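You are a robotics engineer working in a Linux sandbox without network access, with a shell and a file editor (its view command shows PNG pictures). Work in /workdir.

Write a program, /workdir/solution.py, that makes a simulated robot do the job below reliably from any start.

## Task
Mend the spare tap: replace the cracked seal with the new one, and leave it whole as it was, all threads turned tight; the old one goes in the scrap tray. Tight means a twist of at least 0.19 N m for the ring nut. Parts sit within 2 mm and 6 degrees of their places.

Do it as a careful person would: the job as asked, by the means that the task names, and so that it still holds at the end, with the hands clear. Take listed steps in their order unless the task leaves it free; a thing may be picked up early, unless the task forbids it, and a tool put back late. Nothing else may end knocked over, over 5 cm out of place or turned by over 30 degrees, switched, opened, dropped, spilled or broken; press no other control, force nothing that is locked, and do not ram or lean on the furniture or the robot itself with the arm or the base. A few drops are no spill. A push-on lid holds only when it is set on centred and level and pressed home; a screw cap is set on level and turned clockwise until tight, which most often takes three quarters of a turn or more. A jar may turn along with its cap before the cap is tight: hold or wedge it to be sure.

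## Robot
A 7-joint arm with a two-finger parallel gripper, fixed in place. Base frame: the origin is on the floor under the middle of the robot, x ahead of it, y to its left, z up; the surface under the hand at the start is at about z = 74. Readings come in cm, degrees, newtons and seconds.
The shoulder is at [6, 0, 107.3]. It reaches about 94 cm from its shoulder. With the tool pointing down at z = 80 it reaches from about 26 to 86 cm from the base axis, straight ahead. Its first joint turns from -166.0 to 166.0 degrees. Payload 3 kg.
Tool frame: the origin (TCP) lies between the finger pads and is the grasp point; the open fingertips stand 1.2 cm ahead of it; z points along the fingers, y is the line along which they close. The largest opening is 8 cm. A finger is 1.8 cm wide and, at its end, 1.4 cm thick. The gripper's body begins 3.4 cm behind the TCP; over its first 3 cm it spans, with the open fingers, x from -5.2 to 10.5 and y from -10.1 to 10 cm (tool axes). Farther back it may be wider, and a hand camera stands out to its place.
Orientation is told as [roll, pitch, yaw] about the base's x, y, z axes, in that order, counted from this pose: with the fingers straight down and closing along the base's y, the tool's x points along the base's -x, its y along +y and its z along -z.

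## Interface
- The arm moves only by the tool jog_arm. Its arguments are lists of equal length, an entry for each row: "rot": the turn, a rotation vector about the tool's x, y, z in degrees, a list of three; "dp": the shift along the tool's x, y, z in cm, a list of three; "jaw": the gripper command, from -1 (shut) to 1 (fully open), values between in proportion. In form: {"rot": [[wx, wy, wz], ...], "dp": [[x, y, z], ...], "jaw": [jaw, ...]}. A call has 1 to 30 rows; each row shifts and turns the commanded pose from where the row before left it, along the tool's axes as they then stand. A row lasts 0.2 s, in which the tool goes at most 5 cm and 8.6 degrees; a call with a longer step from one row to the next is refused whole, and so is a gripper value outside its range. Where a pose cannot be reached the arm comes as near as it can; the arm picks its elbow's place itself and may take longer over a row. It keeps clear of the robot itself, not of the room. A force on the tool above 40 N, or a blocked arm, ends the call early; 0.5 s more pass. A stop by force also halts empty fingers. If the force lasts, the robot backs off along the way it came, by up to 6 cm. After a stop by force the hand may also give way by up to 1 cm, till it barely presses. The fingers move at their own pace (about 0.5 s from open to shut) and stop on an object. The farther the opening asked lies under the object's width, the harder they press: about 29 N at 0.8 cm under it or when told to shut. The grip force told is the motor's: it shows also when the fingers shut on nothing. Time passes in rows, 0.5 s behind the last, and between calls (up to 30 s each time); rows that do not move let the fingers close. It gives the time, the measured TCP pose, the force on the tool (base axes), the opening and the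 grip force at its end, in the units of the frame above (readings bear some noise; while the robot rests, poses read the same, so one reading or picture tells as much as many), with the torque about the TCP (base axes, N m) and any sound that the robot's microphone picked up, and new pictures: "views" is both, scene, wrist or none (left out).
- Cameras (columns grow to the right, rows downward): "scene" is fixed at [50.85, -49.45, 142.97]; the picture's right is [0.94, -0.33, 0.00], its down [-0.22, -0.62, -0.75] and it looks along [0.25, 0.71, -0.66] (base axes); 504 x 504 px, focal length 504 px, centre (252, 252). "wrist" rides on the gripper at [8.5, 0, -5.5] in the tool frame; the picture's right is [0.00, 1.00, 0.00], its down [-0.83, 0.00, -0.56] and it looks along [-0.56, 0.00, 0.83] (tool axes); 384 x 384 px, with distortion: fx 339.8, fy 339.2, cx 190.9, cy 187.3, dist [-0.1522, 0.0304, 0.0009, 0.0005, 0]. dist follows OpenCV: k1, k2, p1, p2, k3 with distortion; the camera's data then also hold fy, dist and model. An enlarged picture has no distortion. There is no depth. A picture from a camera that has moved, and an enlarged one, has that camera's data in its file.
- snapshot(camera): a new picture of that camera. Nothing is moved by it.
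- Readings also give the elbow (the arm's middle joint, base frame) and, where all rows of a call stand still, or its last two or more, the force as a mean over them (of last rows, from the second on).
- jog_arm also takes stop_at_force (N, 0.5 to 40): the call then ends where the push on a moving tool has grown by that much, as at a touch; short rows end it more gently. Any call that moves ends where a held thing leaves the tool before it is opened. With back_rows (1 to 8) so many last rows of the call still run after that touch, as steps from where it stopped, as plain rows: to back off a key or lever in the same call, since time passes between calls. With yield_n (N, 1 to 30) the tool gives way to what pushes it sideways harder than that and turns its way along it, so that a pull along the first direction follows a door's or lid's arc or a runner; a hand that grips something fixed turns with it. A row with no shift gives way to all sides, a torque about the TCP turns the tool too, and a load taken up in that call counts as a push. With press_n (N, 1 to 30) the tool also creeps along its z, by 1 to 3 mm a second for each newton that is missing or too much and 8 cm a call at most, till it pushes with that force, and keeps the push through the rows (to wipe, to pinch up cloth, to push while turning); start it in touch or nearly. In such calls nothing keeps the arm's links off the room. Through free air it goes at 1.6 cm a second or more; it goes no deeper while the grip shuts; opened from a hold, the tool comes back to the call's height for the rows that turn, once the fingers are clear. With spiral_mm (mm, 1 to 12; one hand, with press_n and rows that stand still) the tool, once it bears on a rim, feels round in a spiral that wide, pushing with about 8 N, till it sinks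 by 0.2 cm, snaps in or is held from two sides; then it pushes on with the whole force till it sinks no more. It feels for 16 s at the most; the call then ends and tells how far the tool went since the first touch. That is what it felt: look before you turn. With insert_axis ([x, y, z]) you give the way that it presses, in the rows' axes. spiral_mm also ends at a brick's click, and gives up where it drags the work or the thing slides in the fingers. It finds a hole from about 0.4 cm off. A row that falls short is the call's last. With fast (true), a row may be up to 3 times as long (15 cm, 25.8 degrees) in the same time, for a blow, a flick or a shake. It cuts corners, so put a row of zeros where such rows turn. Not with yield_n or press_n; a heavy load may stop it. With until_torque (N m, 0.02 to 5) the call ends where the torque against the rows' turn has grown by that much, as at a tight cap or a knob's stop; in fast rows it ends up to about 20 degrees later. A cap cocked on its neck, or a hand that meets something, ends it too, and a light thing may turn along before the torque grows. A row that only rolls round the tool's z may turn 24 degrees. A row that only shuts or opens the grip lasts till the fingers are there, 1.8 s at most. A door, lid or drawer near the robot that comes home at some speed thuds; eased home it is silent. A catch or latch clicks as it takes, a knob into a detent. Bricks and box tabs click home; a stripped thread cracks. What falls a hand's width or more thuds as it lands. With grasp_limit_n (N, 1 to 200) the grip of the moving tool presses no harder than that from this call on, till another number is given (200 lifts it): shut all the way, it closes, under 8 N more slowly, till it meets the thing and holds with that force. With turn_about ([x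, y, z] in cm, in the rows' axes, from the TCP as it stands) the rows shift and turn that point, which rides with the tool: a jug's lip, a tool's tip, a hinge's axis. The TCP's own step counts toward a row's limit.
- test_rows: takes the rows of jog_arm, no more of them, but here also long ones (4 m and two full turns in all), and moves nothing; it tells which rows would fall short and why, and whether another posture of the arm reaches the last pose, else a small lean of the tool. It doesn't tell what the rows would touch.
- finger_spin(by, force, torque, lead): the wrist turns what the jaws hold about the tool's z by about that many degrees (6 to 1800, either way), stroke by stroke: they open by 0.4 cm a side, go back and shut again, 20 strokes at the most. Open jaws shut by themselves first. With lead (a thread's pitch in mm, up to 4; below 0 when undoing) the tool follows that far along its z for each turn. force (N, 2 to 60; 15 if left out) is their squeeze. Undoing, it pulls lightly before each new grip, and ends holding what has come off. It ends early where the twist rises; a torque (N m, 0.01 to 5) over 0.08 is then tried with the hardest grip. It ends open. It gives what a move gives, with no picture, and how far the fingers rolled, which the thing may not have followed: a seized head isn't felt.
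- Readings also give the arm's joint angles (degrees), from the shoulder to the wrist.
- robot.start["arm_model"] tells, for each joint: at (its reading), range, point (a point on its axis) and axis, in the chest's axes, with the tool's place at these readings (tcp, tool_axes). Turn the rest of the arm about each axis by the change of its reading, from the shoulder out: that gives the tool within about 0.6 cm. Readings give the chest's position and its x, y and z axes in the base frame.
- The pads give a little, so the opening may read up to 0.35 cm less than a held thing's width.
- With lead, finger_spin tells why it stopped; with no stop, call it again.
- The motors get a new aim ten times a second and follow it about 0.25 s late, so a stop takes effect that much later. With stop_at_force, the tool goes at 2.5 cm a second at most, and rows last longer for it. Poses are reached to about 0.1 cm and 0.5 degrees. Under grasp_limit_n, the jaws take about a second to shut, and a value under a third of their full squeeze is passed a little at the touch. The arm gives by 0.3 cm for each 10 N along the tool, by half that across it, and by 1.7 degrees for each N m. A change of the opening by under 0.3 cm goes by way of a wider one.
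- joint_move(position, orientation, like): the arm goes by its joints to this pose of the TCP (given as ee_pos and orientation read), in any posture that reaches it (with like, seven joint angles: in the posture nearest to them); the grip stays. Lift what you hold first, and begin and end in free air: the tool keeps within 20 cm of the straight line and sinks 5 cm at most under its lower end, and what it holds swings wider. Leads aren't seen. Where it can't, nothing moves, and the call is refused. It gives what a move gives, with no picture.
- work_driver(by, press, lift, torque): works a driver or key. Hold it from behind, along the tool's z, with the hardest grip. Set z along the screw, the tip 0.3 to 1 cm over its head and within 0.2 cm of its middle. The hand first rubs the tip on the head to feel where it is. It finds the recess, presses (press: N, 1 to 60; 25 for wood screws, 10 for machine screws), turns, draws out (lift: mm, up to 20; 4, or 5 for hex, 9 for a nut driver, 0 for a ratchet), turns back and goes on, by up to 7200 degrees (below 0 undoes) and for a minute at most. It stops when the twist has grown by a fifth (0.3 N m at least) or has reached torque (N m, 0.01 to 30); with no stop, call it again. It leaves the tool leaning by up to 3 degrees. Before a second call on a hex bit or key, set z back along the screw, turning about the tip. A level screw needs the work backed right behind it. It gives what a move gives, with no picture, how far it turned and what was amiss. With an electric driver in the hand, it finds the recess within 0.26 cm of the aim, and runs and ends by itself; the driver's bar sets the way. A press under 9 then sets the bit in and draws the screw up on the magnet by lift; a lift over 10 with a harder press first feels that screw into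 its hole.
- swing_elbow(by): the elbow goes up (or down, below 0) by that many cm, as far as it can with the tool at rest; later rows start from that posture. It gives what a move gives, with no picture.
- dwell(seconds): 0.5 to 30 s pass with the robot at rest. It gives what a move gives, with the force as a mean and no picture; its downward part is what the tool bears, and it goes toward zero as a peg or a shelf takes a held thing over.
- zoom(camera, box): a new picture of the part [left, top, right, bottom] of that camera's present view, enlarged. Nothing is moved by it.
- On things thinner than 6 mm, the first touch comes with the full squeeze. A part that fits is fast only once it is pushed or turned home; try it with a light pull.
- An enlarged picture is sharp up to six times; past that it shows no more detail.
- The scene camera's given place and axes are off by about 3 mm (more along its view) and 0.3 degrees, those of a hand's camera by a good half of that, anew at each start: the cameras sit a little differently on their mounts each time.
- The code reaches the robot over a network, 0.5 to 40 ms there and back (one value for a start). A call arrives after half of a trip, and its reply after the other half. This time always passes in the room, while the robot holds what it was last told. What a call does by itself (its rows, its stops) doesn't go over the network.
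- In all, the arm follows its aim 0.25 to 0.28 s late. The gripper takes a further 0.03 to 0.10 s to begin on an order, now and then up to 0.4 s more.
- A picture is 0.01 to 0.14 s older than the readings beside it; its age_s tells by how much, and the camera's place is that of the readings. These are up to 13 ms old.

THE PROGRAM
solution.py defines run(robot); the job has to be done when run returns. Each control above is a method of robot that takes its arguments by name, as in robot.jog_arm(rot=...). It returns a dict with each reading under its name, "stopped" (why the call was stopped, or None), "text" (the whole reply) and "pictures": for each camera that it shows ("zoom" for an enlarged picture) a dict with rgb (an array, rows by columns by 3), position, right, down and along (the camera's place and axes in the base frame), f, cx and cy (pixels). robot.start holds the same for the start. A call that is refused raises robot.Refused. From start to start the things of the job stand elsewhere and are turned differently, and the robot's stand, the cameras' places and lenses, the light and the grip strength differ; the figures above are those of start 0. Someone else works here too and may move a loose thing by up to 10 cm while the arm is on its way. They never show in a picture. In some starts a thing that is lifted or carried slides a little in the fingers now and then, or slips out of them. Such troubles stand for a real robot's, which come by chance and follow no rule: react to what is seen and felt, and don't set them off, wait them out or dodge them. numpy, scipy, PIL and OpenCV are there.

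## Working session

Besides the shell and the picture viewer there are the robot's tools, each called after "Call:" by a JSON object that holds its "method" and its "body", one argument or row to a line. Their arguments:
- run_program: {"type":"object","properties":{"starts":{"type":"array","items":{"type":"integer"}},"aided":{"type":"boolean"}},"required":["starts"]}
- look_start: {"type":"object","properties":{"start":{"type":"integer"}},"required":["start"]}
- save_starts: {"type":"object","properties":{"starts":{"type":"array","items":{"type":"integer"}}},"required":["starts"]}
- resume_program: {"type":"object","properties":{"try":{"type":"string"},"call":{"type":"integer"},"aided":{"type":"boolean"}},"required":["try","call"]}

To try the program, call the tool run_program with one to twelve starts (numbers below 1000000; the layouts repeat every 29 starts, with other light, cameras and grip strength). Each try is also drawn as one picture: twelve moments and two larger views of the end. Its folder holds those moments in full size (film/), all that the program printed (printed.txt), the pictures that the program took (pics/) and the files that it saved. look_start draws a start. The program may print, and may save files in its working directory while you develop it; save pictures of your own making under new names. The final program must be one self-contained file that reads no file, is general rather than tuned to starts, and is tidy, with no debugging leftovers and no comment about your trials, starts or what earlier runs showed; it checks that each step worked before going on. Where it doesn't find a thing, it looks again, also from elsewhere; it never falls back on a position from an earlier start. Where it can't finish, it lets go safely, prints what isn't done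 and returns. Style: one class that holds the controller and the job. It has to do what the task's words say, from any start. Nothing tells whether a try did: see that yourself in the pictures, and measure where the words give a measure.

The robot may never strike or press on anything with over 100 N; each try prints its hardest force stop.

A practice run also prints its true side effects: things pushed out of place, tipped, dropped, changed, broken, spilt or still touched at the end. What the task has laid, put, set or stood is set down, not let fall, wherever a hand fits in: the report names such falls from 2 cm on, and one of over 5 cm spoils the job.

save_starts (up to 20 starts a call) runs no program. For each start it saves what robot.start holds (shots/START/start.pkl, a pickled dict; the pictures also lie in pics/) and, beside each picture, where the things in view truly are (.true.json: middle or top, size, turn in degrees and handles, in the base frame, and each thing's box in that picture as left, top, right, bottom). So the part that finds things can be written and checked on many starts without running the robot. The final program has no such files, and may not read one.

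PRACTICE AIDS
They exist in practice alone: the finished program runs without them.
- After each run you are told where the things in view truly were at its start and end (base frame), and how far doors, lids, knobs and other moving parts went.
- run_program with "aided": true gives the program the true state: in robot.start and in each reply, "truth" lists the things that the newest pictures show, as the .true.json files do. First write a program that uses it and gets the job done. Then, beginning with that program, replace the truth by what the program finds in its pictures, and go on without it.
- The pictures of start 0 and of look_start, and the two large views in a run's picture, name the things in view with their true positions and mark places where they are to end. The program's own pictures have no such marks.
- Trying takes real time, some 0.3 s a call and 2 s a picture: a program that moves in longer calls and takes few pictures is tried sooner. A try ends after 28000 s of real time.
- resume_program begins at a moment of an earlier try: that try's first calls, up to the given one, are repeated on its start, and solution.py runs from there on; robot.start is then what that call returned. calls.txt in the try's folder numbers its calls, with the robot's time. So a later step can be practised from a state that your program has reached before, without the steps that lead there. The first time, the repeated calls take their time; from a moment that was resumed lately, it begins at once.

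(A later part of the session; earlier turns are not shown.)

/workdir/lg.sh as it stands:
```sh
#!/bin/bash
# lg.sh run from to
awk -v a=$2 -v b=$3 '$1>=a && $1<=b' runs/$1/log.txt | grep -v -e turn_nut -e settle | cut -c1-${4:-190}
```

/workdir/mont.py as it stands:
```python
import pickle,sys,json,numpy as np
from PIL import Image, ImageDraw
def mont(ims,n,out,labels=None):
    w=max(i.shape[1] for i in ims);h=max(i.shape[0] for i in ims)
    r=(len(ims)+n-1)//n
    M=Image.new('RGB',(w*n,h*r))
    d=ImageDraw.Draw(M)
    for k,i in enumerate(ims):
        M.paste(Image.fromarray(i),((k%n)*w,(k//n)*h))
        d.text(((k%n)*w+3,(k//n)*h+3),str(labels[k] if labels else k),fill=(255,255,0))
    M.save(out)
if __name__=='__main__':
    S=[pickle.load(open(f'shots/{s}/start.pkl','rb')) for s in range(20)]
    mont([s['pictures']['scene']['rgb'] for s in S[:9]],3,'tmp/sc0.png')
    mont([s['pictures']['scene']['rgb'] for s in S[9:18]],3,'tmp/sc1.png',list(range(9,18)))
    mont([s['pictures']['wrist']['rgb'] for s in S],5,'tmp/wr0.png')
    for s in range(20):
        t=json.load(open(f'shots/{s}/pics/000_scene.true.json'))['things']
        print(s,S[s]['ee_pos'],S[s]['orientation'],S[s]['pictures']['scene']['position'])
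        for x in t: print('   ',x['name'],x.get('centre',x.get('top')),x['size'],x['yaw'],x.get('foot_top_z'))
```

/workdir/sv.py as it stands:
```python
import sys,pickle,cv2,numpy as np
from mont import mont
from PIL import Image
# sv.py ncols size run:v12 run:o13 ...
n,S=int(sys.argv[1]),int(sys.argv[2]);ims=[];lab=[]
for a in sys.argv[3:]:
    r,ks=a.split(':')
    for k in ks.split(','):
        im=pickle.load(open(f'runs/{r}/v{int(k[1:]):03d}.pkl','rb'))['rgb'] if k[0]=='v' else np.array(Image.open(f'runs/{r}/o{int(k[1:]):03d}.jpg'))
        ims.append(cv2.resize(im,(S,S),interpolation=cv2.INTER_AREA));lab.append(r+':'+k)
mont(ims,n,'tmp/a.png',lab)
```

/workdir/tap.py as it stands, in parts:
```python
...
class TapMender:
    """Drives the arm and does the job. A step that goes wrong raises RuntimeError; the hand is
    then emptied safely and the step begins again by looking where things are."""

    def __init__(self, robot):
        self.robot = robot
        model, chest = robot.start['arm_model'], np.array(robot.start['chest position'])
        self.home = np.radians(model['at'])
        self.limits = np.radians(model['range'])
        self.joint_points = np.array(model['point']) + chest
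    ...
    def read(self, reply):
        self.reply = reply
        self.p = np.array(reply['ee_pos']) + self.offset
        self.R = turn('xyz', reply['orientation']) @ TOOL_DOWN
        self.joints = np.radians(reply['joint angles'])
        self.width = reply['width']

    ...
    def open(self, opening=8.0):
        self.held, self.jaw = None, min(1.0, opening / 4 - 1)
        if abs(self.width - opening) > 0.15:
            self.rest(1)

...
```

Call:
{"method": "run_program", "body": {
  "starts": [1021,1018,1010,1014],
  "aided": true
}}

```text
start 1021: the program ran to its end; ended at 1090 s after 688 calls; force stops 0; side effects: none; picture: runs/048_start1021/film.png
truly, at the start (base frame, cm): tap body middle [76.6, 3.7, 82.2], turned -122.0 degrees; new seal middle [57.7, 11.7, 74.5], turned 100.0 degrees; tap spout middle [71.4, 7.0, 82.7], turned -122.0 degrees; glide ring middle [76.6, 3.7, 85.0], turned -122.0 degrees; cover ring middle [76.6, 3.7, 87.9], turned -122.0 degrees; tap lever middle [74.3, 5.2, 90.0], turned -122.0 degrees; ring nut middle [76.6, 3.7, 86.4], turned -122.0 degrees; cracked seal middle [76.6, 3.7, 79.0], turned -122.0 degrees; scrap top [71.2, -21.3, 74.4], turned -69.0 degrees; pump collar middle [56.0, -42.0, 75.4], turned -90.0 degrees; soap bottle middle [65.0, -39.0, 79.4], turned -90.0 degrees; pump head middle [56.1, -51.5, 75.1], turned -90.0 degrees
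truly, at the end (base frame, cm): tap body middle [76.6, 3.7, 82.2], turned -122.0 degrees; new seal middle [76.7, 3.6, 79.0], turned 121.0 degrees; tap spout middle [74.3, -2.1, 82.7], turned -22.0 degrees; glide ring middle [76.7, 3.7, 85.0], turned -39.0 degrees; cover ring middle [76.7, 3.7, 87.9], turned -117.0 degrees; tap lever middle [74.3, 5.2, 90.0], turned -122.0 degrees; ring nut middle [76.6, 3.7, 86.4], turned 175.0 degrees; cracked seal middle [71.6, -21.2, 74.9], turned 81.0 degrees; scrap top [71.2, -21.2, 74.4], turned -69.0 degrees; leaflet middle [99.9, -3.6, 87.3], turned -95.0 degrees; scrap tray middle [71.2, -21.2, 75.2], turned -69.0 degrees
Trying to put the old seal in the tray: the old seal left the fingers
Trying to put back the cover: the cover left the fingers
Trying to put back the cover: the cover left the fingers
The tap is whole again with its new seal, and the old seal lies in the tray.

start 1018: the program ran to its end; ended at 1085 s after 685 calls; force stops 1, the hardest at 47 N; side effects: none; picture: runs/048_start1018/film.png
truly, at the start (base frame, cm): tap body middle [64.4, 17.5, 82.2], turned -24.0 degrees; new seal middle [45.5, -3.1, 74.5], turned 83.0 degrees; tap spout middle [61.9, 11.9, 82.7], turned -24.0 degrees; glide ring middle [64.4, 17.5, 85.0], turned -24.0 degrees; cover ring middle [64.4, 17.5, 87.9], turned -24.0 degrees; tap lever middle [63.3, 15.0, 90.0], turned -24.0 degrees; ring nut middle [64.4, 17.5, 86.4], turned -24.0 degrees; cracked seal middle [64.4, 17.5, 79.0], turned -24.0 degrees; scrap top [67.4, -0.6, 74.4], turned -167.0 degrees; scrap tray middle [67.4, -0.6, 75.2], turned -167.0 degrees
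truly, at the end (base frame, cm): tap body middle [64.5, 18.3, 82.2], turned -29.0 degrees; new seal middle [64.5, 18.3, 79.0], turned 122.0 degrees; tap spout middle [61.4, 12.9, 82.7], turned -29.0 degrees; glide ring middle [64.4, 18.3, 85.0], turned -29.0 degrees; cover ring middle [64.5, 18.3, 87.9], turned -23.0 degrees; tap lever middle [63.2, 15.9, 90.0], turned -29.0 degrees; ring nut middle [64.5, 18.3, 86.4], turned -8.0 degrees; cracked seal middle [67.0, -0.1, 74.9], turned -28.0 degrees; scrap top [67.4, -0.6, 74.4], turned -167.0 degrees; leaflet middle [88.5, 15.0, 87.3], turned -96.0 degrees; scrap tray middle [67.4, -0.6, 75.2], turned -167.0 degrees
Trying to put back the cover: the arm was stopped on its way (the force on the tool passed its limit at 47 N (the readings are from after the stop); the commanded pose is now the measured one)
The tap is whole again with its new seal, and the old seal lies in the tray.

start 1010: the program ran to its end; ended at 1520 s after 907 calls; force stops 0; side effects: none; picture: runs/048_start1010/film.png
truly, at the start (base frame, cm): tap body middle [63.4, 22.2, 82.2], turned -174.0 degrees; new seal middle [59.0, -11.7, 74.5], turned -4.0 degrees; tap spout middle [62.7, 28.4, 82.7], turned -174.0 degrees; glide ring middle [63.4, 22.3, 85.0], turned -174.0 degrees; cover ring middle [63.4, 22.2, 87.9], turned -174.0 degrees; tap lever middle [63.1, 25.0, 90.0], turned -174.0 degrees; ring nut middle [63.4, 22.2, 86.4], turned -174.0 degrees; cracked seal middle [63.4, 22.2, 79.0], turned -174.0 degrees; scrap top [70.2, 0.1, 74.4], turned -97.0 degrees
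truly, at the end (base frame, cm): tap body middle [63.4, 22.2, 82.2], turned -174.0 degrees; new seal middle [63.4, 22.2, 79.0], turned -30.0 degrees; tap spout middle [62.7, 28.4, 82.7], turned -174.0 degrees; glide ring middle [63.3, 22.3, 85.0], turned -174.0 degrees; cover ring middle [63.4, 22.2, 87.9], turned -25.0 degrees; tap lever middle [63.0, 25.0, 90.0], turned -174.0 degrees; ring nut middle [63.4, 22.2, 86.4], turned -146.0 degrees; cracked seal middle [69.5, 0.7, 74.9], turned 169.0 degrees; scrap top [70.2, 0.2, 74.4], turned -97.0 degrees; scrap tray middle [70.2, 0.2, 75.2], turned -97.0 degrees
Trying to take off the nut: the hand met something on its way down to the spout
Trying to take off the nut: the hand met something on its way down to the spout
Trying to put back the cover: the spout does not swivel
Trying to put back the cover: the hand met something on its way down to the cover
Trying to put back the lever: the hand met something on its way down to the spout
Trying to put back the lever: the fingers shut on nothing instead of on the lever
The tap is whole again with its new seal, and the old seal lies in the tray.

start 1014: the program ran to its end; ended at 405 s after 227 calls; force stops 0; side effects: none; picture: runs/048_start1014/film.png
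truly, at the start (base frame, cm): tap body middle [23.5, 66.7, 82.2], turned -64.0 degrees; new seal middle [46.0, 72.1, 74.5], turned -27.0 degrees; tap spout middle [18.0, 64.0, 82.7], turned -64.0 degrees; glide ring middle [23.5, 66.7, 85.0], turned -64.0 degrees; cover ring middle [23.5, 66.7, 87.9], turned -64.0 degrees; tap lever middle [21.0, 65.5, 90.0], turned -64.0 degrees; ring nut middle [23.5, 66.7, 86.4], turned -64.0 degrees; cracked seal middle [23.5, 66.7, 79.0], turned -64.0 degrees; scrap top [42.2, 56.0, 74.4], turned -64.0 degrees
truly, at the end (base frame, cm): tap body middle [23.5, 66.7, 82.2], turned -64.0 degrees; new seal middle [46.0, 72.1, 74.5], turned -27.0 degrees; tap spout middle [17.7, 68.8, 82.7], turned -110.0 degrees; glide ring middle [23.5, 66.7, 85.0], turned -110.0 degrees; cover ring middle [37.6, 40.8, 74.7], turned -84.0 degrees; tap lever middle [26.8, 51.5, 75.4], turned -104.0 degrees; ring nut middle [65.3, 54.3, 74.8], turned 170.0 degrees; cracked seal middle [23.5, 66.8, 79.0], turned -79.0 degrees; scrap top [42.2, 56.0, 74.4], turned -64.0 degrees; scrap tray middle [42.2, 56.0, 75.2], turned -64.0 degrees; leaflet middle [55.4, 93.1, 87.3], turned -48.0 degrees
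Trying to take off the nut: the fingers shut to 0.0 cm instead of on the nut
Trying to take off the nut: the arm cannot reach its place
Trying to take off the nut: the arm cannot reach its place
Trying to take off the nut: the arm cannot reach its place
Trying to take off the nut: the arm cannot reach its place
Not done: take off the nut; take off the spout; put the old seal in the tray; fit the new seal; put back the spout; put back the nut; put back the cover; put back the lever
```

```bash
cd /workdir && for s in 1021 1018 1010 1014; do echo "== $s"; grep -e swivel -e UNDER -e SKIP -e NOSW -e '!!' -e STOP.*limit -e seize -e move_aside runs/048_start$s/log.txt | grep -v -e '!! take_off' -e '!! put_on' | sed -E 's/  +/ /g; s/RuntimeError//; s/tilt 0 \[[0-9., ]+\]//' | cut -c1-165; done
```

```text
== 1021
 300.7 swivel 94 now 92.6 TRUE [73.6, -1.7, 82.7] yaw -29.0  q [0, 30, -2, 80, 1, 84, -1] 
 300.7 swivel_from True [2.3s]
 313.0 UNDER nut A ang 4 r 11.4 c 1.1
 377.0 swivel 0 now 1.2 TRUE [71.3, 6.9, 82.7] yaw -122.0  q [9, 26, -3, 88, 1, 82, -1] 
 434.7 swivel 93 now 90.4 TRUE [73.4, -1.6, 82.6] yaw -31.0 tilt 2 [79.1, 86.1] q [-2, 30, 0, 81, 0, 84, 0] 
 434.7 swivel_from True [1.7s]
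 434.7 move_aside nut [7.5s]
 507.9 swivel 0 now -0.3 TRUE [71.4, 7.0, 82.7] yaw -122.0 tilt 1 [79.4, 86.0] q [7, 26, -1, 88, 0, 82, 0] 
 574.5 !! scrap_old_seal ('the old seal left the fingers')
 945.6 swivel 100 now 98.5 TRUE [74.3, -2.1, 82.7] yaw -22.0  q [1, 14, -4, 110, 1, 57, -1] 
 945.6 swivel_from True [2.0s]
 956.1 UNDER cover B ang 10 r 13.3 c 1.1
 995.7 !! lower_onto_tap ('the cover left the fingers')
1050.3 swivel_from False 
1050.3 NOSWIVEL lever 7.507217677131742
== 1018
 222.4 SKIP nut
 595.7 STOP [62.42 22.46 90.34] [-6.3, -5.7, 1.0] [-0.12, 0.06, -0.36] 5.15 the force on the tool passed its limit at 47 N (the readings are from 
 595.7 !! swing ('the arm was stopped on its way (the force on the tool passed its limit at 47 N (the readings are from afte
 595.7 !! swing_over ('the arm was stopped on its way (the force on the tool passed its limit at 47 N (the readings are from afte
 595.7 !! swivel ('the arm was stopped on its way (the force on the tool passed its limit at 47 N (the readings are from afte
 595.7 !! swivel_from ('the arm was stopped on its way (the force on the tool passed its limit at 47 N (the readings are from afte
 791.5 swivel 0 now -2.0 TRUE [61.4, 12.9, 82.7] yaw -29.0  q [9, 10, 3, 110, -1, 74, 0] 
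 854.6 swivel -109 now -107.4 TRUE [60.4, 23.0, 82.7] yaw -138.0  q [26, 14, -2, 105, 0, 76, 0] 
 854.6 swivel_from True [2.8s]
 874.8 seize lever w 1.54 tcp [46.33 21.07 76.04] F [0.0, 0.0, -0.9] q [26, 25, 1, 143, -2, 12, -37] 
 892.3 move_aside lever [9.1s]
 922.3 UNDER lever B ang -19 r 12.3 c 1.1
 979.7 swivel 0 now -2.1 TRUE [61.4, 12.9, 82.7] yaw -29.0  q [11, 10, 2, 110, 0, 75, 0] 
1017.2 seize lever w 1.55 tcp [51.07 7.38 75.95] F [0.2, -1.0, -1.4] q [9, 25, 0, 143, -2, 12, -19] 
1034.0 move_aside lever [8.8s]
== 1010
 285.8 swivel 93 now 93.0 TRUE [57.2, 21.2, 82.7] yaw -81.0  q [24, 7, -2, 114, 0, 74, 0] 
 285.8 swivel_from True [2.1s]
 296.6 UNDER nut A ang 3 r 11.7 c 1.1
 368.7 !! swivel ('the hand met something on its way down to the spout')
 421.0 swivel 94 now 93.8 TRUE [57.2, 21.2, 82.7] yaw -80.0 tilt 1 [79.4, 86.0] q [26, 7, -4, 115, 1, 73, 0] 
 421.0 swivel_from True [1.8s]
 421.0 move_aside nut [9.7s]
 502.1 !! swivel ('the hand met something on its way down to the spout')
 539.8 seize nut w 4.66 tcp [61.31 38.13 75.42] F [-0.8, -1.0, 0.4] q [26, 49, 9, 95, -11, 37, -163] 
 558.5 move_aside nut [10.6s]
 629.0 swivel 0 now -0.8 TRUE [62.6, 28.4, 82.7] yaw -173.0  q [29, 23, -2, 92, 1, 80, -1] 
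 988.6 swivel 84 now 83.1 TRUE [57.2, 22.3, 82.7] yaw -91.0  q [28, 7, -4, 114, 0, 74, 0] 
 988.6 swivel_from True [1.6s]
1000.3 UNDER cover B ang -6 r 13.1 c 1.1
1124.3 !! swivel ('the spout does not swivel')
1154.8 !! seize ('the hand met something on its way down to the cover')
1154.8 !! move_aside ('the hand met something on its way down to the cover')
1189.2 seize cover w 4.62 tcp [63.48 35.45 75.36] F [0.5, 0.1, 0.5] q [31, 49, 0, 94, 0, 37, -58] 
1207.8 move_aside cover [8.3s]
1269.8 !! swivel ('the hand met something on its way down to the spout')
1269.8 !! swivel_from ('the hand met something on its way down to the spout')
1302.8 !! seize ('the fingers shut on nothing instead of on the lever')
1302.8 !! move_aside ('the fingers shut on nothing instead of on the lever')
1518.0 swivel 0 now -1.2 TRUE [62.7, 28.4, 82.7] yaw -174.0  q [28, 23, -1, 91, 1, 81, 0] 
== 1014
 269.1 swivel -46 now -47.0 TRUE [17.7, 68.8, 82.7] yaw -110.0 tilt 1 [79.4, 85.9] q [80, 36, 2, 71, -1, 88, 0] 
 269.1 swivel_from True [2.2s]
 292.5 seize nut w 4.64 tcp [ 5.58 74.79 75.69] F [0.6, 0.6, 2.6] q [91, 60, 4, 74, -36, 47, -78] 
 313.6 move_aside nut [8.7s]
 345.1 !! grasp ('the fingers shut to 0.0 cm instead of on the nut')
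```

```bash
cd /workdir && ./lg.sh 048_start1018 560 600 190 | tail -14; awk '$2>575 && $2<600' runs/048_start1018/calls.txt | tr '\n' ';'; echo; ./lg.sh 048_start1010 296 372 170; ./lg.sh 048_start1010 1000 1125 170; ./lg.sh 048_start1014 290 370 170 | grep -v ' fit o'
```

```text
 561.4    fit o048 v56 48 [64.32 17.39 79.59] az -114.9 lean 0.0 share 0.52
 595.7      STOP [62.42 22.46 90.34] [-6.3, -5.7, 1.0] [-0.12, 0.06, -0.36] 5.15 the force on the tool passed its limit at 47 N (the readings are from 
 595.7      !! swing RuntimeError('the arm was stopped on its way (the force on the tool passed its limit at 47 N (the readings are from afte
 595.7     !! swing_over RuntimeError('the arm was stopped on its way (the force on the tool passed its limit at 47 N (the readings are from afte
 595.7    !! swivel RuntimeError('the arm was stopped on its way (the force on the tool passed its limit at 47 N (the readings are from afte
 595.7   !! swivel_from RuntimeError('the arm was stopped on its way (the force on the tool passed its limit at 47 N (the readings are from afte
 598.9  clear_hand  
367 575.3 s jog_arm;368 576.8 s jog_arm;369 578.3 s jog_arm;370 579.8 s jog_arm;371 581.3 s jog_arm;372 582.8 s jog_arm;373 584.3 s jog_arm;374 585.9 s jog_arm;375 587.4 s jog_arm;376 588.3 s jog_arm;377 589.0 s jog_arm;378 590.0 s jog_arm;379 591.0 s jog_arm;380 592.0 s jog_arm;381 593.0 s jog_arm;382 595.7 s joint_move;383 597.2 s jog_arm;384 598.9 s jog_arm;385 599.6 s jog_arm;
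 296.6  grasp nut err [-0.01  0.03  0.02] F [-0.4, -0.4, 0.5] [ 0.03 -0.    1.87] pitch 0.0 w 4.64 q [39, 38, 1, 115, -1, 27, -44] clear 5.2 
 296.6  UNDER nut A ang 3 r 11.7 c 1.1
 312.4  STOP [61.29 33.84 75.85] [-1.4, -0.7, 0.5] [-0.03, -0.03, 0.0] 4.64 stopped in row 10: the force on the tool changed by as much as was ask
 315.6  release nut [61.3  33.87 73.98] 
 324.4   fit o019 v32 48 [63.28 22.24 79.49] az -171.2 lean 0.0 share 0.48
 359.6   fit o020 v33 48 [63.28 22.24 79.49] az 124.5 lean 0.0 share 0.25
 368.7   STOP [57.04 31.44 86.57] [0.1, -0.3, 1.2] [-0.02, 0.01, -0.03] 5.37 stopped in row 14: the force on the tool changed by as much as was ask
 368.7   !! swivel RuntimeError('the hand met something on its way down to the spout')
 372.0  clear_hand  
1000.3  grasp cover err [ 0.03 -0.   -0.04] F [0.1, 0.7, 0.0] [0.   0.   1.36] pitch -0.1 w 4.62 q [44, 49, 2, 94, -2, 37, -44] clear 7.0 
1000.3  UNDER cover B ang -6 r 13.1 c 1.1
1016.2  STOP [63.49 35.49 75.34] [0.3, -0.2, 0.2] [0.01, -0.01, -0.03] 4.59 stopped in row 9: the force on the tool changed by as much as was aske
1019.1  release cover [63.48 35.48 73.98] 
1026.1   fit o074 v83 48 [63.26 22.27 79.61] az 179.0 lean 0.0 share 0.62
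1058.9   fit o075 v84 48 [63.26 22.27 79.61] az 109.8 lean 0.0 share 0.19
1082.1   fit o076 v85 48 [63.26 22.27 79.61] az 108.5 lean 0.0 share 0.15
1106.8   fit o077 v86 48 [63.26 22.27 79.61] az 108.8 lean 0.0 share 0.21
1124.3   !! swivel RuntimeError('the spout does not swivel')
 292.5   seize nut w 4.64 tcp [ 5.58 74.79 75.69] F [0.6, 0.6, 2.6] q [91, 60, 4, 74, -36, 47, -78] 
 310.2    STOP [57.66 56.94 75.68] [-0.1, -0.1, -0.4] [0.04, 0.03, 0.02] 4.64 stopped in row 16: the force on the tool changed by as much as was ask
 313.6   lay_out [56.05 56.53 79.43] [3.7s]
 313.6  move_aside nut [8.7s]
 321.7   new_things v31 [[57.2, 56.8, 74.0], [61.0, 32.2, 74.0], [84.1, 78.1, 74.0], [83.0, 33.8, 74.0], [82.1, 38.4, 74.0]] 
 329.6    match nut [32, 33] 0.65/0 0.30/180 0.22/90 o019
 329.6   examine nut [57.25 56.75 73.97] True [57.52 56.9  73.97] az 0.0 lean 0 TRUE [57.6, 56.9, 74.8] yaw 170.0 tilt 0 [74.0, 75.7] [4.2s]
 329.6  hunt nut [57.52 56.9  73.97] az 0.0 TRUE [57.6, 56.9, 74.8] yaw 170.0 tilt 0 [74.0, 75.7] [4.5s]
 337.7  confirm nut True [57.54 56.88 73.97] az 0.0 TRUE [57.6, 56.9, 74.8] yaw 170.0 tilt 0 [74.0, 75.7] 
 345.1   !! grasp RuntimeError('the fingers shut to 0.0 cm instead of on the nut')
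 350.0  clear_hand  
 355.1  inspect_tap [23.46 66.75 73.97] az -154.4 TRUE [23.5, 66.7, 82.2] yaw -64.0 tilt 0 [74.0, 90.4] 
 361.6   confirm nut False [57.54 56.88 73.97] az 0.0 TRUE [65.3, 54.3, 74.8] yaw 170.0 tilt 0 [74.0, 75.7] 
 367.9    new_things v38 [[61.0, 32.2, 74.0], [65.1, 54.4, 74.0], [84.1, 78.1, 74.0], [83.0, 33.8, 74.0], [82.1, 38.4, 74.0]] 
```

```bash
cd /workdir && ./lg.sh 048_start1014 367 410 170 | grep -v ' fit o' | head -12; python3 sv.py 3 512 048_start1010:o19,o20,o75 048_start1010:o74,o76 048_start1018:o48; cat off.py; ls runs/048_start1018/st*
```

```text
 367.9    new_things v38 [[61.0, 32.2, 74.0], [65.1, 54.4, 74.0], [84.1, 78.1, 74.0], [83.0, 33.8, 74.0], [82.1, 38.4, 74.0]] 
 376.4     match nut [39, 40] 0.63/0 0.26/180 0.22/90 o025
 376.4    examine nut [65.13 54.38 73.97] True [65.28 54.34 73.97] az 0.0 lean 0 TRUE [65.3, 54.3, 74.8] yaw 170.0 tilt 0 [74.0, 75.7] [4.1s]
 376.4   hunt nut [65.28 54.34 73.97] az 0.0 TRUE [65.3, 54.3, 74.8] yaw 170.0 tilt 0 [74.0, 75.7] [4.4s]
 376.4   !! take_off RuntimeError('the arm cannot reach its place')
 384.3  clear_hand  
 389.2  inspect_tap [23.48 66.75 73.97] az -154.5 TRUE [23.5, 66.7, 82.2] yaw -64.0 tilt 0 [74.0, 90.4] 
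 389.2   !! take_off RuntimeError('the arm cannot reach its place')
 394.1  clear_hand  
 395.2  inspect_tap [23.49 66.71 73.97] az -154.4 TRUE [23.5, 66.7, 82.2] yaw -64.0 tilt 0 [74.0, 90.4] 
 395.2   !! take_off RuntimeError('the arm cannot reach its place')
 399.2  clear_hand  
import pickle, numpy as np, tap
from tap import *
np.set_printoptions(precision=2, suppress=True, linewidth=200)
class Rb: 
    Refused = KeyError
def load(f, cls=TapMender):
    d = pickle.load(open('/workdir/runs/' + f, 'rb')); r = Rb(); r.start = d.pop('start'); s = cls(r); s.__dict__.update(d); return s
runs/048_start1018/st00_0.pkl
runs/048_start1018/st01_34.pkl
runs/048_start1018/st02_34.pkl
runs/048_start1018/st03_57.pkl
runs/048_start1018/st04_82.pkl
runs/048_start1018/st05_136.pkl
runs/048_start1018/st06_162.pkl
runs/048_start1018/st07_192.pkl
runs/048_start1018/st08_250.pkl
runs/048_start1018/st09_288.pkl
runs/048_start1018/st10_354.pkl
runs/048_start1018/st10_384.pkl
runs/048_start1018/st11_503.pkl
runs/048_start1018/st11_685.pkl
runs/048_start1018/st12_685.pkl
```

View /workdir/tmp/a.png

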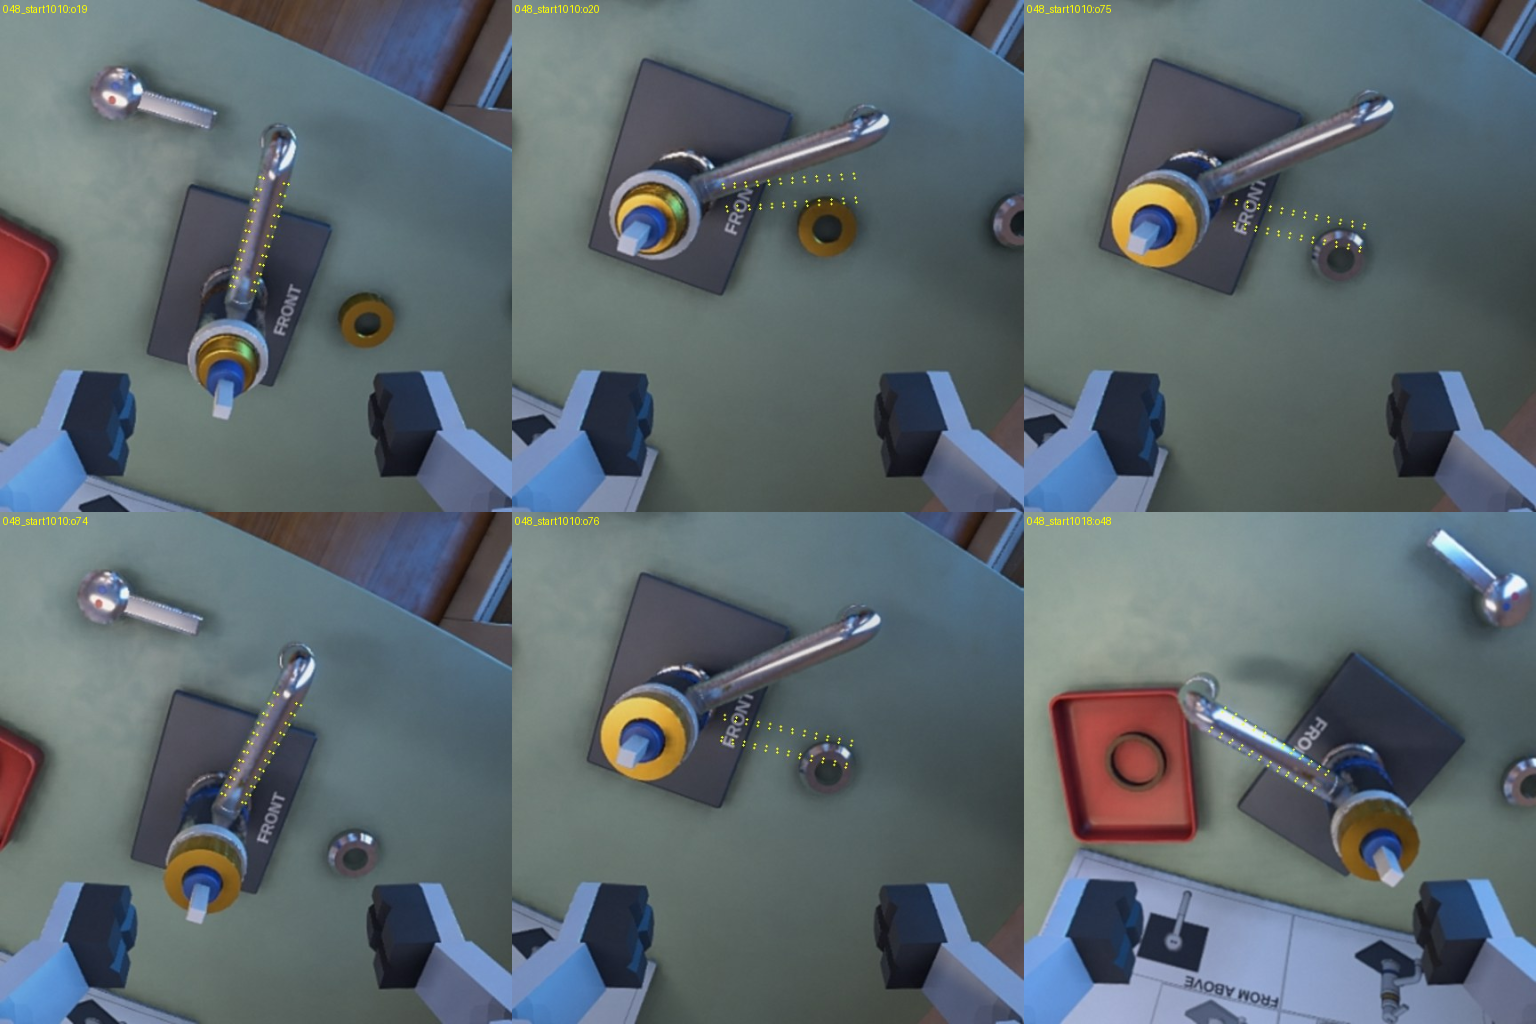

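```bash
cd /workdir && cat > solution.py <<'E'
import numpy as np
from scipy.spatial.transform import Rotation
def run(robot):
    r = robot.start
    print({k: v for k, v in r.items() if k not in ('pictures', 'arm_model', 'truth')})
    R = Rotation.from_euler('xyz', r['orientation'], degrees=True).as_matrix() @ np.diag([-1., 1, -1])
    r = robot.jog_arm(rot=[[0,0,0]]*5, dp=[(np.array([0,0,2.])@R).tolist()]*5, jaw=[0.3]*5)
    print({k: v for k, v in r.items() if k not in ('pictures', 'arm_model', 'truth')})
    print(robot.test_rows(rot=[[0,0,0]]*5, dp=[(np.array([0,0,2.])@R).tolist()]*5, jaw=[0.3]*5)['text'])
E
```

```text
(no output)
```

Call:
{"method": "resume_program", "body": {
  "try": "048_start1018",
  "call": 376
}}

```text
start 1018: the program ran to its end; ended at 593 s after 2 calls; force stops 0; side effects: none; picture: runs/049_start1018/film.png
truly, at the start (base frame, cm): tap body middle [64.4, 17.5, 82.2], turned -24.0 degrees; new seal middle [45.5, -3.1, 74.5], turned 83.0 degrees; tap spout middle [61.9, 11.9, 82.7], turned -24.0 degrees; glide ring middle [64.4, 17.5, 85.0], turned -24.0 degrees; cover ring middle [64.4, 17.5, 87.9], turned -24.0 degrees; tap lever middle [63.3, 15.0, 90.0], turned -24.0 degrees; ring nut middle [64.4, 17.5, 86.4], turned -24.0 degrees; cracked seal middle [64.4, 17.5, 79.0], turned -24.0 degrees; scrap top [67.4, -0.6, 74.4], turned -167.0 degrees; scrap tray middle [67.4, -0.6, 75.2], turned -167.0 degrees
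truly, at the end (base frame, cm): tap body middle [64.4, 17.5, 82.2], turned -24.0 degrees; new seal middle [64.4, 17.6, 79.0], turned 97.0 degrees; tap spout middle [59.2, 20.9, 82.7], turned -123.0 degrees; glide ring middle [64.5, 17.6, 85.0], turned -120.0 degrees; cover ring middle [62.3, 33.5, 74.7], turned -24.0 degrees; tap lever middle [47.3, 23.1, 75.4], turned -24.0 degrees; ring nut middle [64.4, 17.5, 86.4], turned -14.0 degrees; cracked seal middle [67.0, 0.0, 74.9], turned -27.0 degrees; scrap top [67.4, -0.6, 74.4], turned -167.0 degrees; scrap tray middle [67.4, -0.6, 75.2], turned -167.0 degrees; leaflet middle [88.5, 15.0, 87.3], turned -96.0 degrees
{'stopped': None, 'text': "time_s: 591.5\nee_pos: [55.22, 23.68, 84.59]\norientation: [0.3, -35.1, -34.1]\ncontact_force: [-0.1, 0.4, 0.4]\nmean force: [0.1, 0.23, -0.1]\ntorque: [0.0, -0.02, -0.01]\nwidth: 5.39\ngrasp_force: 0.0\njoint angles: [69.0, 47.8, -35.3, 99.0, 163.2, -32.8, -87.1]\nelbow: [20.44, 24.62, 123.54]\njoints allow a turn about the tool's z of: [200.0, -120.0]\nchest position: [0.01, -0.0, 107.31]\nchest axes: [[1.0, 0.0, 0.0], [0.0, 1.0, 0.0], [0.0, 0.0, 1.0]]", 'time_s': 591.5, 'ee_pos': [55.22, 23.68, 84.59], 'orientation': [0.3, -35.1, -34.1], 'contact_force': [-0.1, 0.4, 0.4], 'mean force': [0.1, 0.23, -0.1], 'torque': [0.0, -0.02, -0.01], 'width': 5.39, 'grasp_force': 0.0, 'joint angles': [69.0, 47.8, -35.3, 99.0, 163.2, -32.8, -87.1], 'elbow': [20.44, 24.62, 123.54], "joints allow a turn about the tool's z of": [200.0, -120.0], 'chest position': [0.01, -0.0, 107.31], 'chest axes': [[1.0, 0.0, 0.0], [0.0, 1.0, 0.0], [0.0, 0.0, 1.0]]}
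{'stopped': None, 'text': "time_s: 593.5\nee_pos: [55.15, 23.63, 85.48]\norientation: [0.8, -35.1, -34.4]\ncontact_force: [-0.9, -0.5, -0.5]\ntorque: [-0.02, 0.0, 0.02]\nwidth: 5.21\ngrasp_force: 0.0\njoint angles: [69.3, 46.3, -35.6, 99.9, 162.6, -32.8, -86.9]\nelbow: [20.31, 23.95, 124.3]\nout of reach, approached as far as the arm can: row 1 (row 1: joint 5, 6 at its end (1 is at the shoulder); short by 1.1 cm and 1.0 degrees)\njoints allow a turn about the tool's z of: [200.0, -120.0]\nchest position: [0.01, -0.0, 107.31]\nchest axes: [[1.0, 0.0, 0.0], [0.0, 1.0, 0.0], [0.0, 0.0, 1.0]]", 'time_s': 593.5, 'ee_pos': [55.15, 23.63, 85.48], 'orientation': [0.8, -35.1, -34.4], 'contact_force': [-0.9, -0.5, -0.5], 'torque': [-0.02, 0.0, 0.02], 'width': 5.21, 'grasp_force': 0.0, 'joint angles': [69.3, 46.3, -35.6, 99.9, 162.6, -32.8, -86.9], 'elbow': [20.31, 23.95, 124.3], 'out of reach, approached as far as the arm can': 'row 1 (row 1: joint 5, 6 at its end (1 is at the shoulder); short by 1.1 cm and 1.0 degrees)', "joints allow a turn about the tool's z of": [200.0, -120.0], 'chest position': [0.01, -0.0, 107.31], 'chest axes': [[1.0, 0.0, 0.0], [0.0, 1.0, 0.0], [0.0, 0.0, 1.0]]}
would fall short: row 2, 4, 5 (row 2: joint 5, 6 at its end (1 is at the shoulder); short by 2.1 cm and 1.0 degrees; another posture of the arm reaches the last pose)
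```

```bash
cd /workdir && python3 - <<'E'
import re,glob,numpy as np
rows=[]
for f in sorted(glob.glob('runs/04[1236]_*/log.txt')):
    for k,m in enumerate(re.finditer(r"parking_place \('\[ *([-\d.]+) +([-\d.]+) +[\d. ]+\] az [-\d.]+', 'clear ([-\d.]+)",open(f).read())):
        x,y,c=map(float,m.groups()); rows.append((np.hypot(x-6,y),c,f.split('/')[1],k))
r=np.array([a[0] for a in rows]);c=np.array([a[1] for a in rows])
print(len(r),np.percentile(r,[0,5,25,50,75,90,95,100]).round(1),np.percentile(c,[0,5,25,50]))
print([(round(a[0]),a[1],a[2][4:],a[3]) for a in rows if a[0]>72])
E
```

```text
198 [41.5 46.2 53.2 64.1 68.5 77.  80.1 85.9] [3.    3.785 4.    4.3  ]
[(72, 4.6, 'start41', 2), (73, 3.9, 'start43', 1), (77, 4.0, 'start44', 3), (76, 5.2, 'start45', 3), (78, 5.5, 'start46', 3), (82, 4.0, 'start47', 5), (80, 5.0, 'start54', 3), (79, 4.0, 'start55', 3), (79, 4.1, 'start56', 3), (75, 4.7, 'start57', 2), (81, 3.9, 'start57', 3), (80, 4.0, 'start58', 3), (74, 4.0, 'start60', 2), (78, 5.5, 'start63', 3), (79, 4.7, 'start66', 3), (80, 11.9, 'start69', 3), (80, 11.9, 'start69', 4), (75, 4.0, 'start72', 2), (81, 3.5, 'start73', 3), (80, 4.3, 'start74', 3), (80, 4.6, 'start75', 3), (78, 5.5, 'start76', 3), (78, 4.4, 'start1012', 3), (75, 3.8, 'start1014', 2), (81, 3.5, 'start1014', 3), (86, 4.0, 'start1015', 3), (74, 4.5, 'start1017', 2), (77, 4.0, 'start1020', 3), (81, 4.0, 'start1023', 3)]
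```

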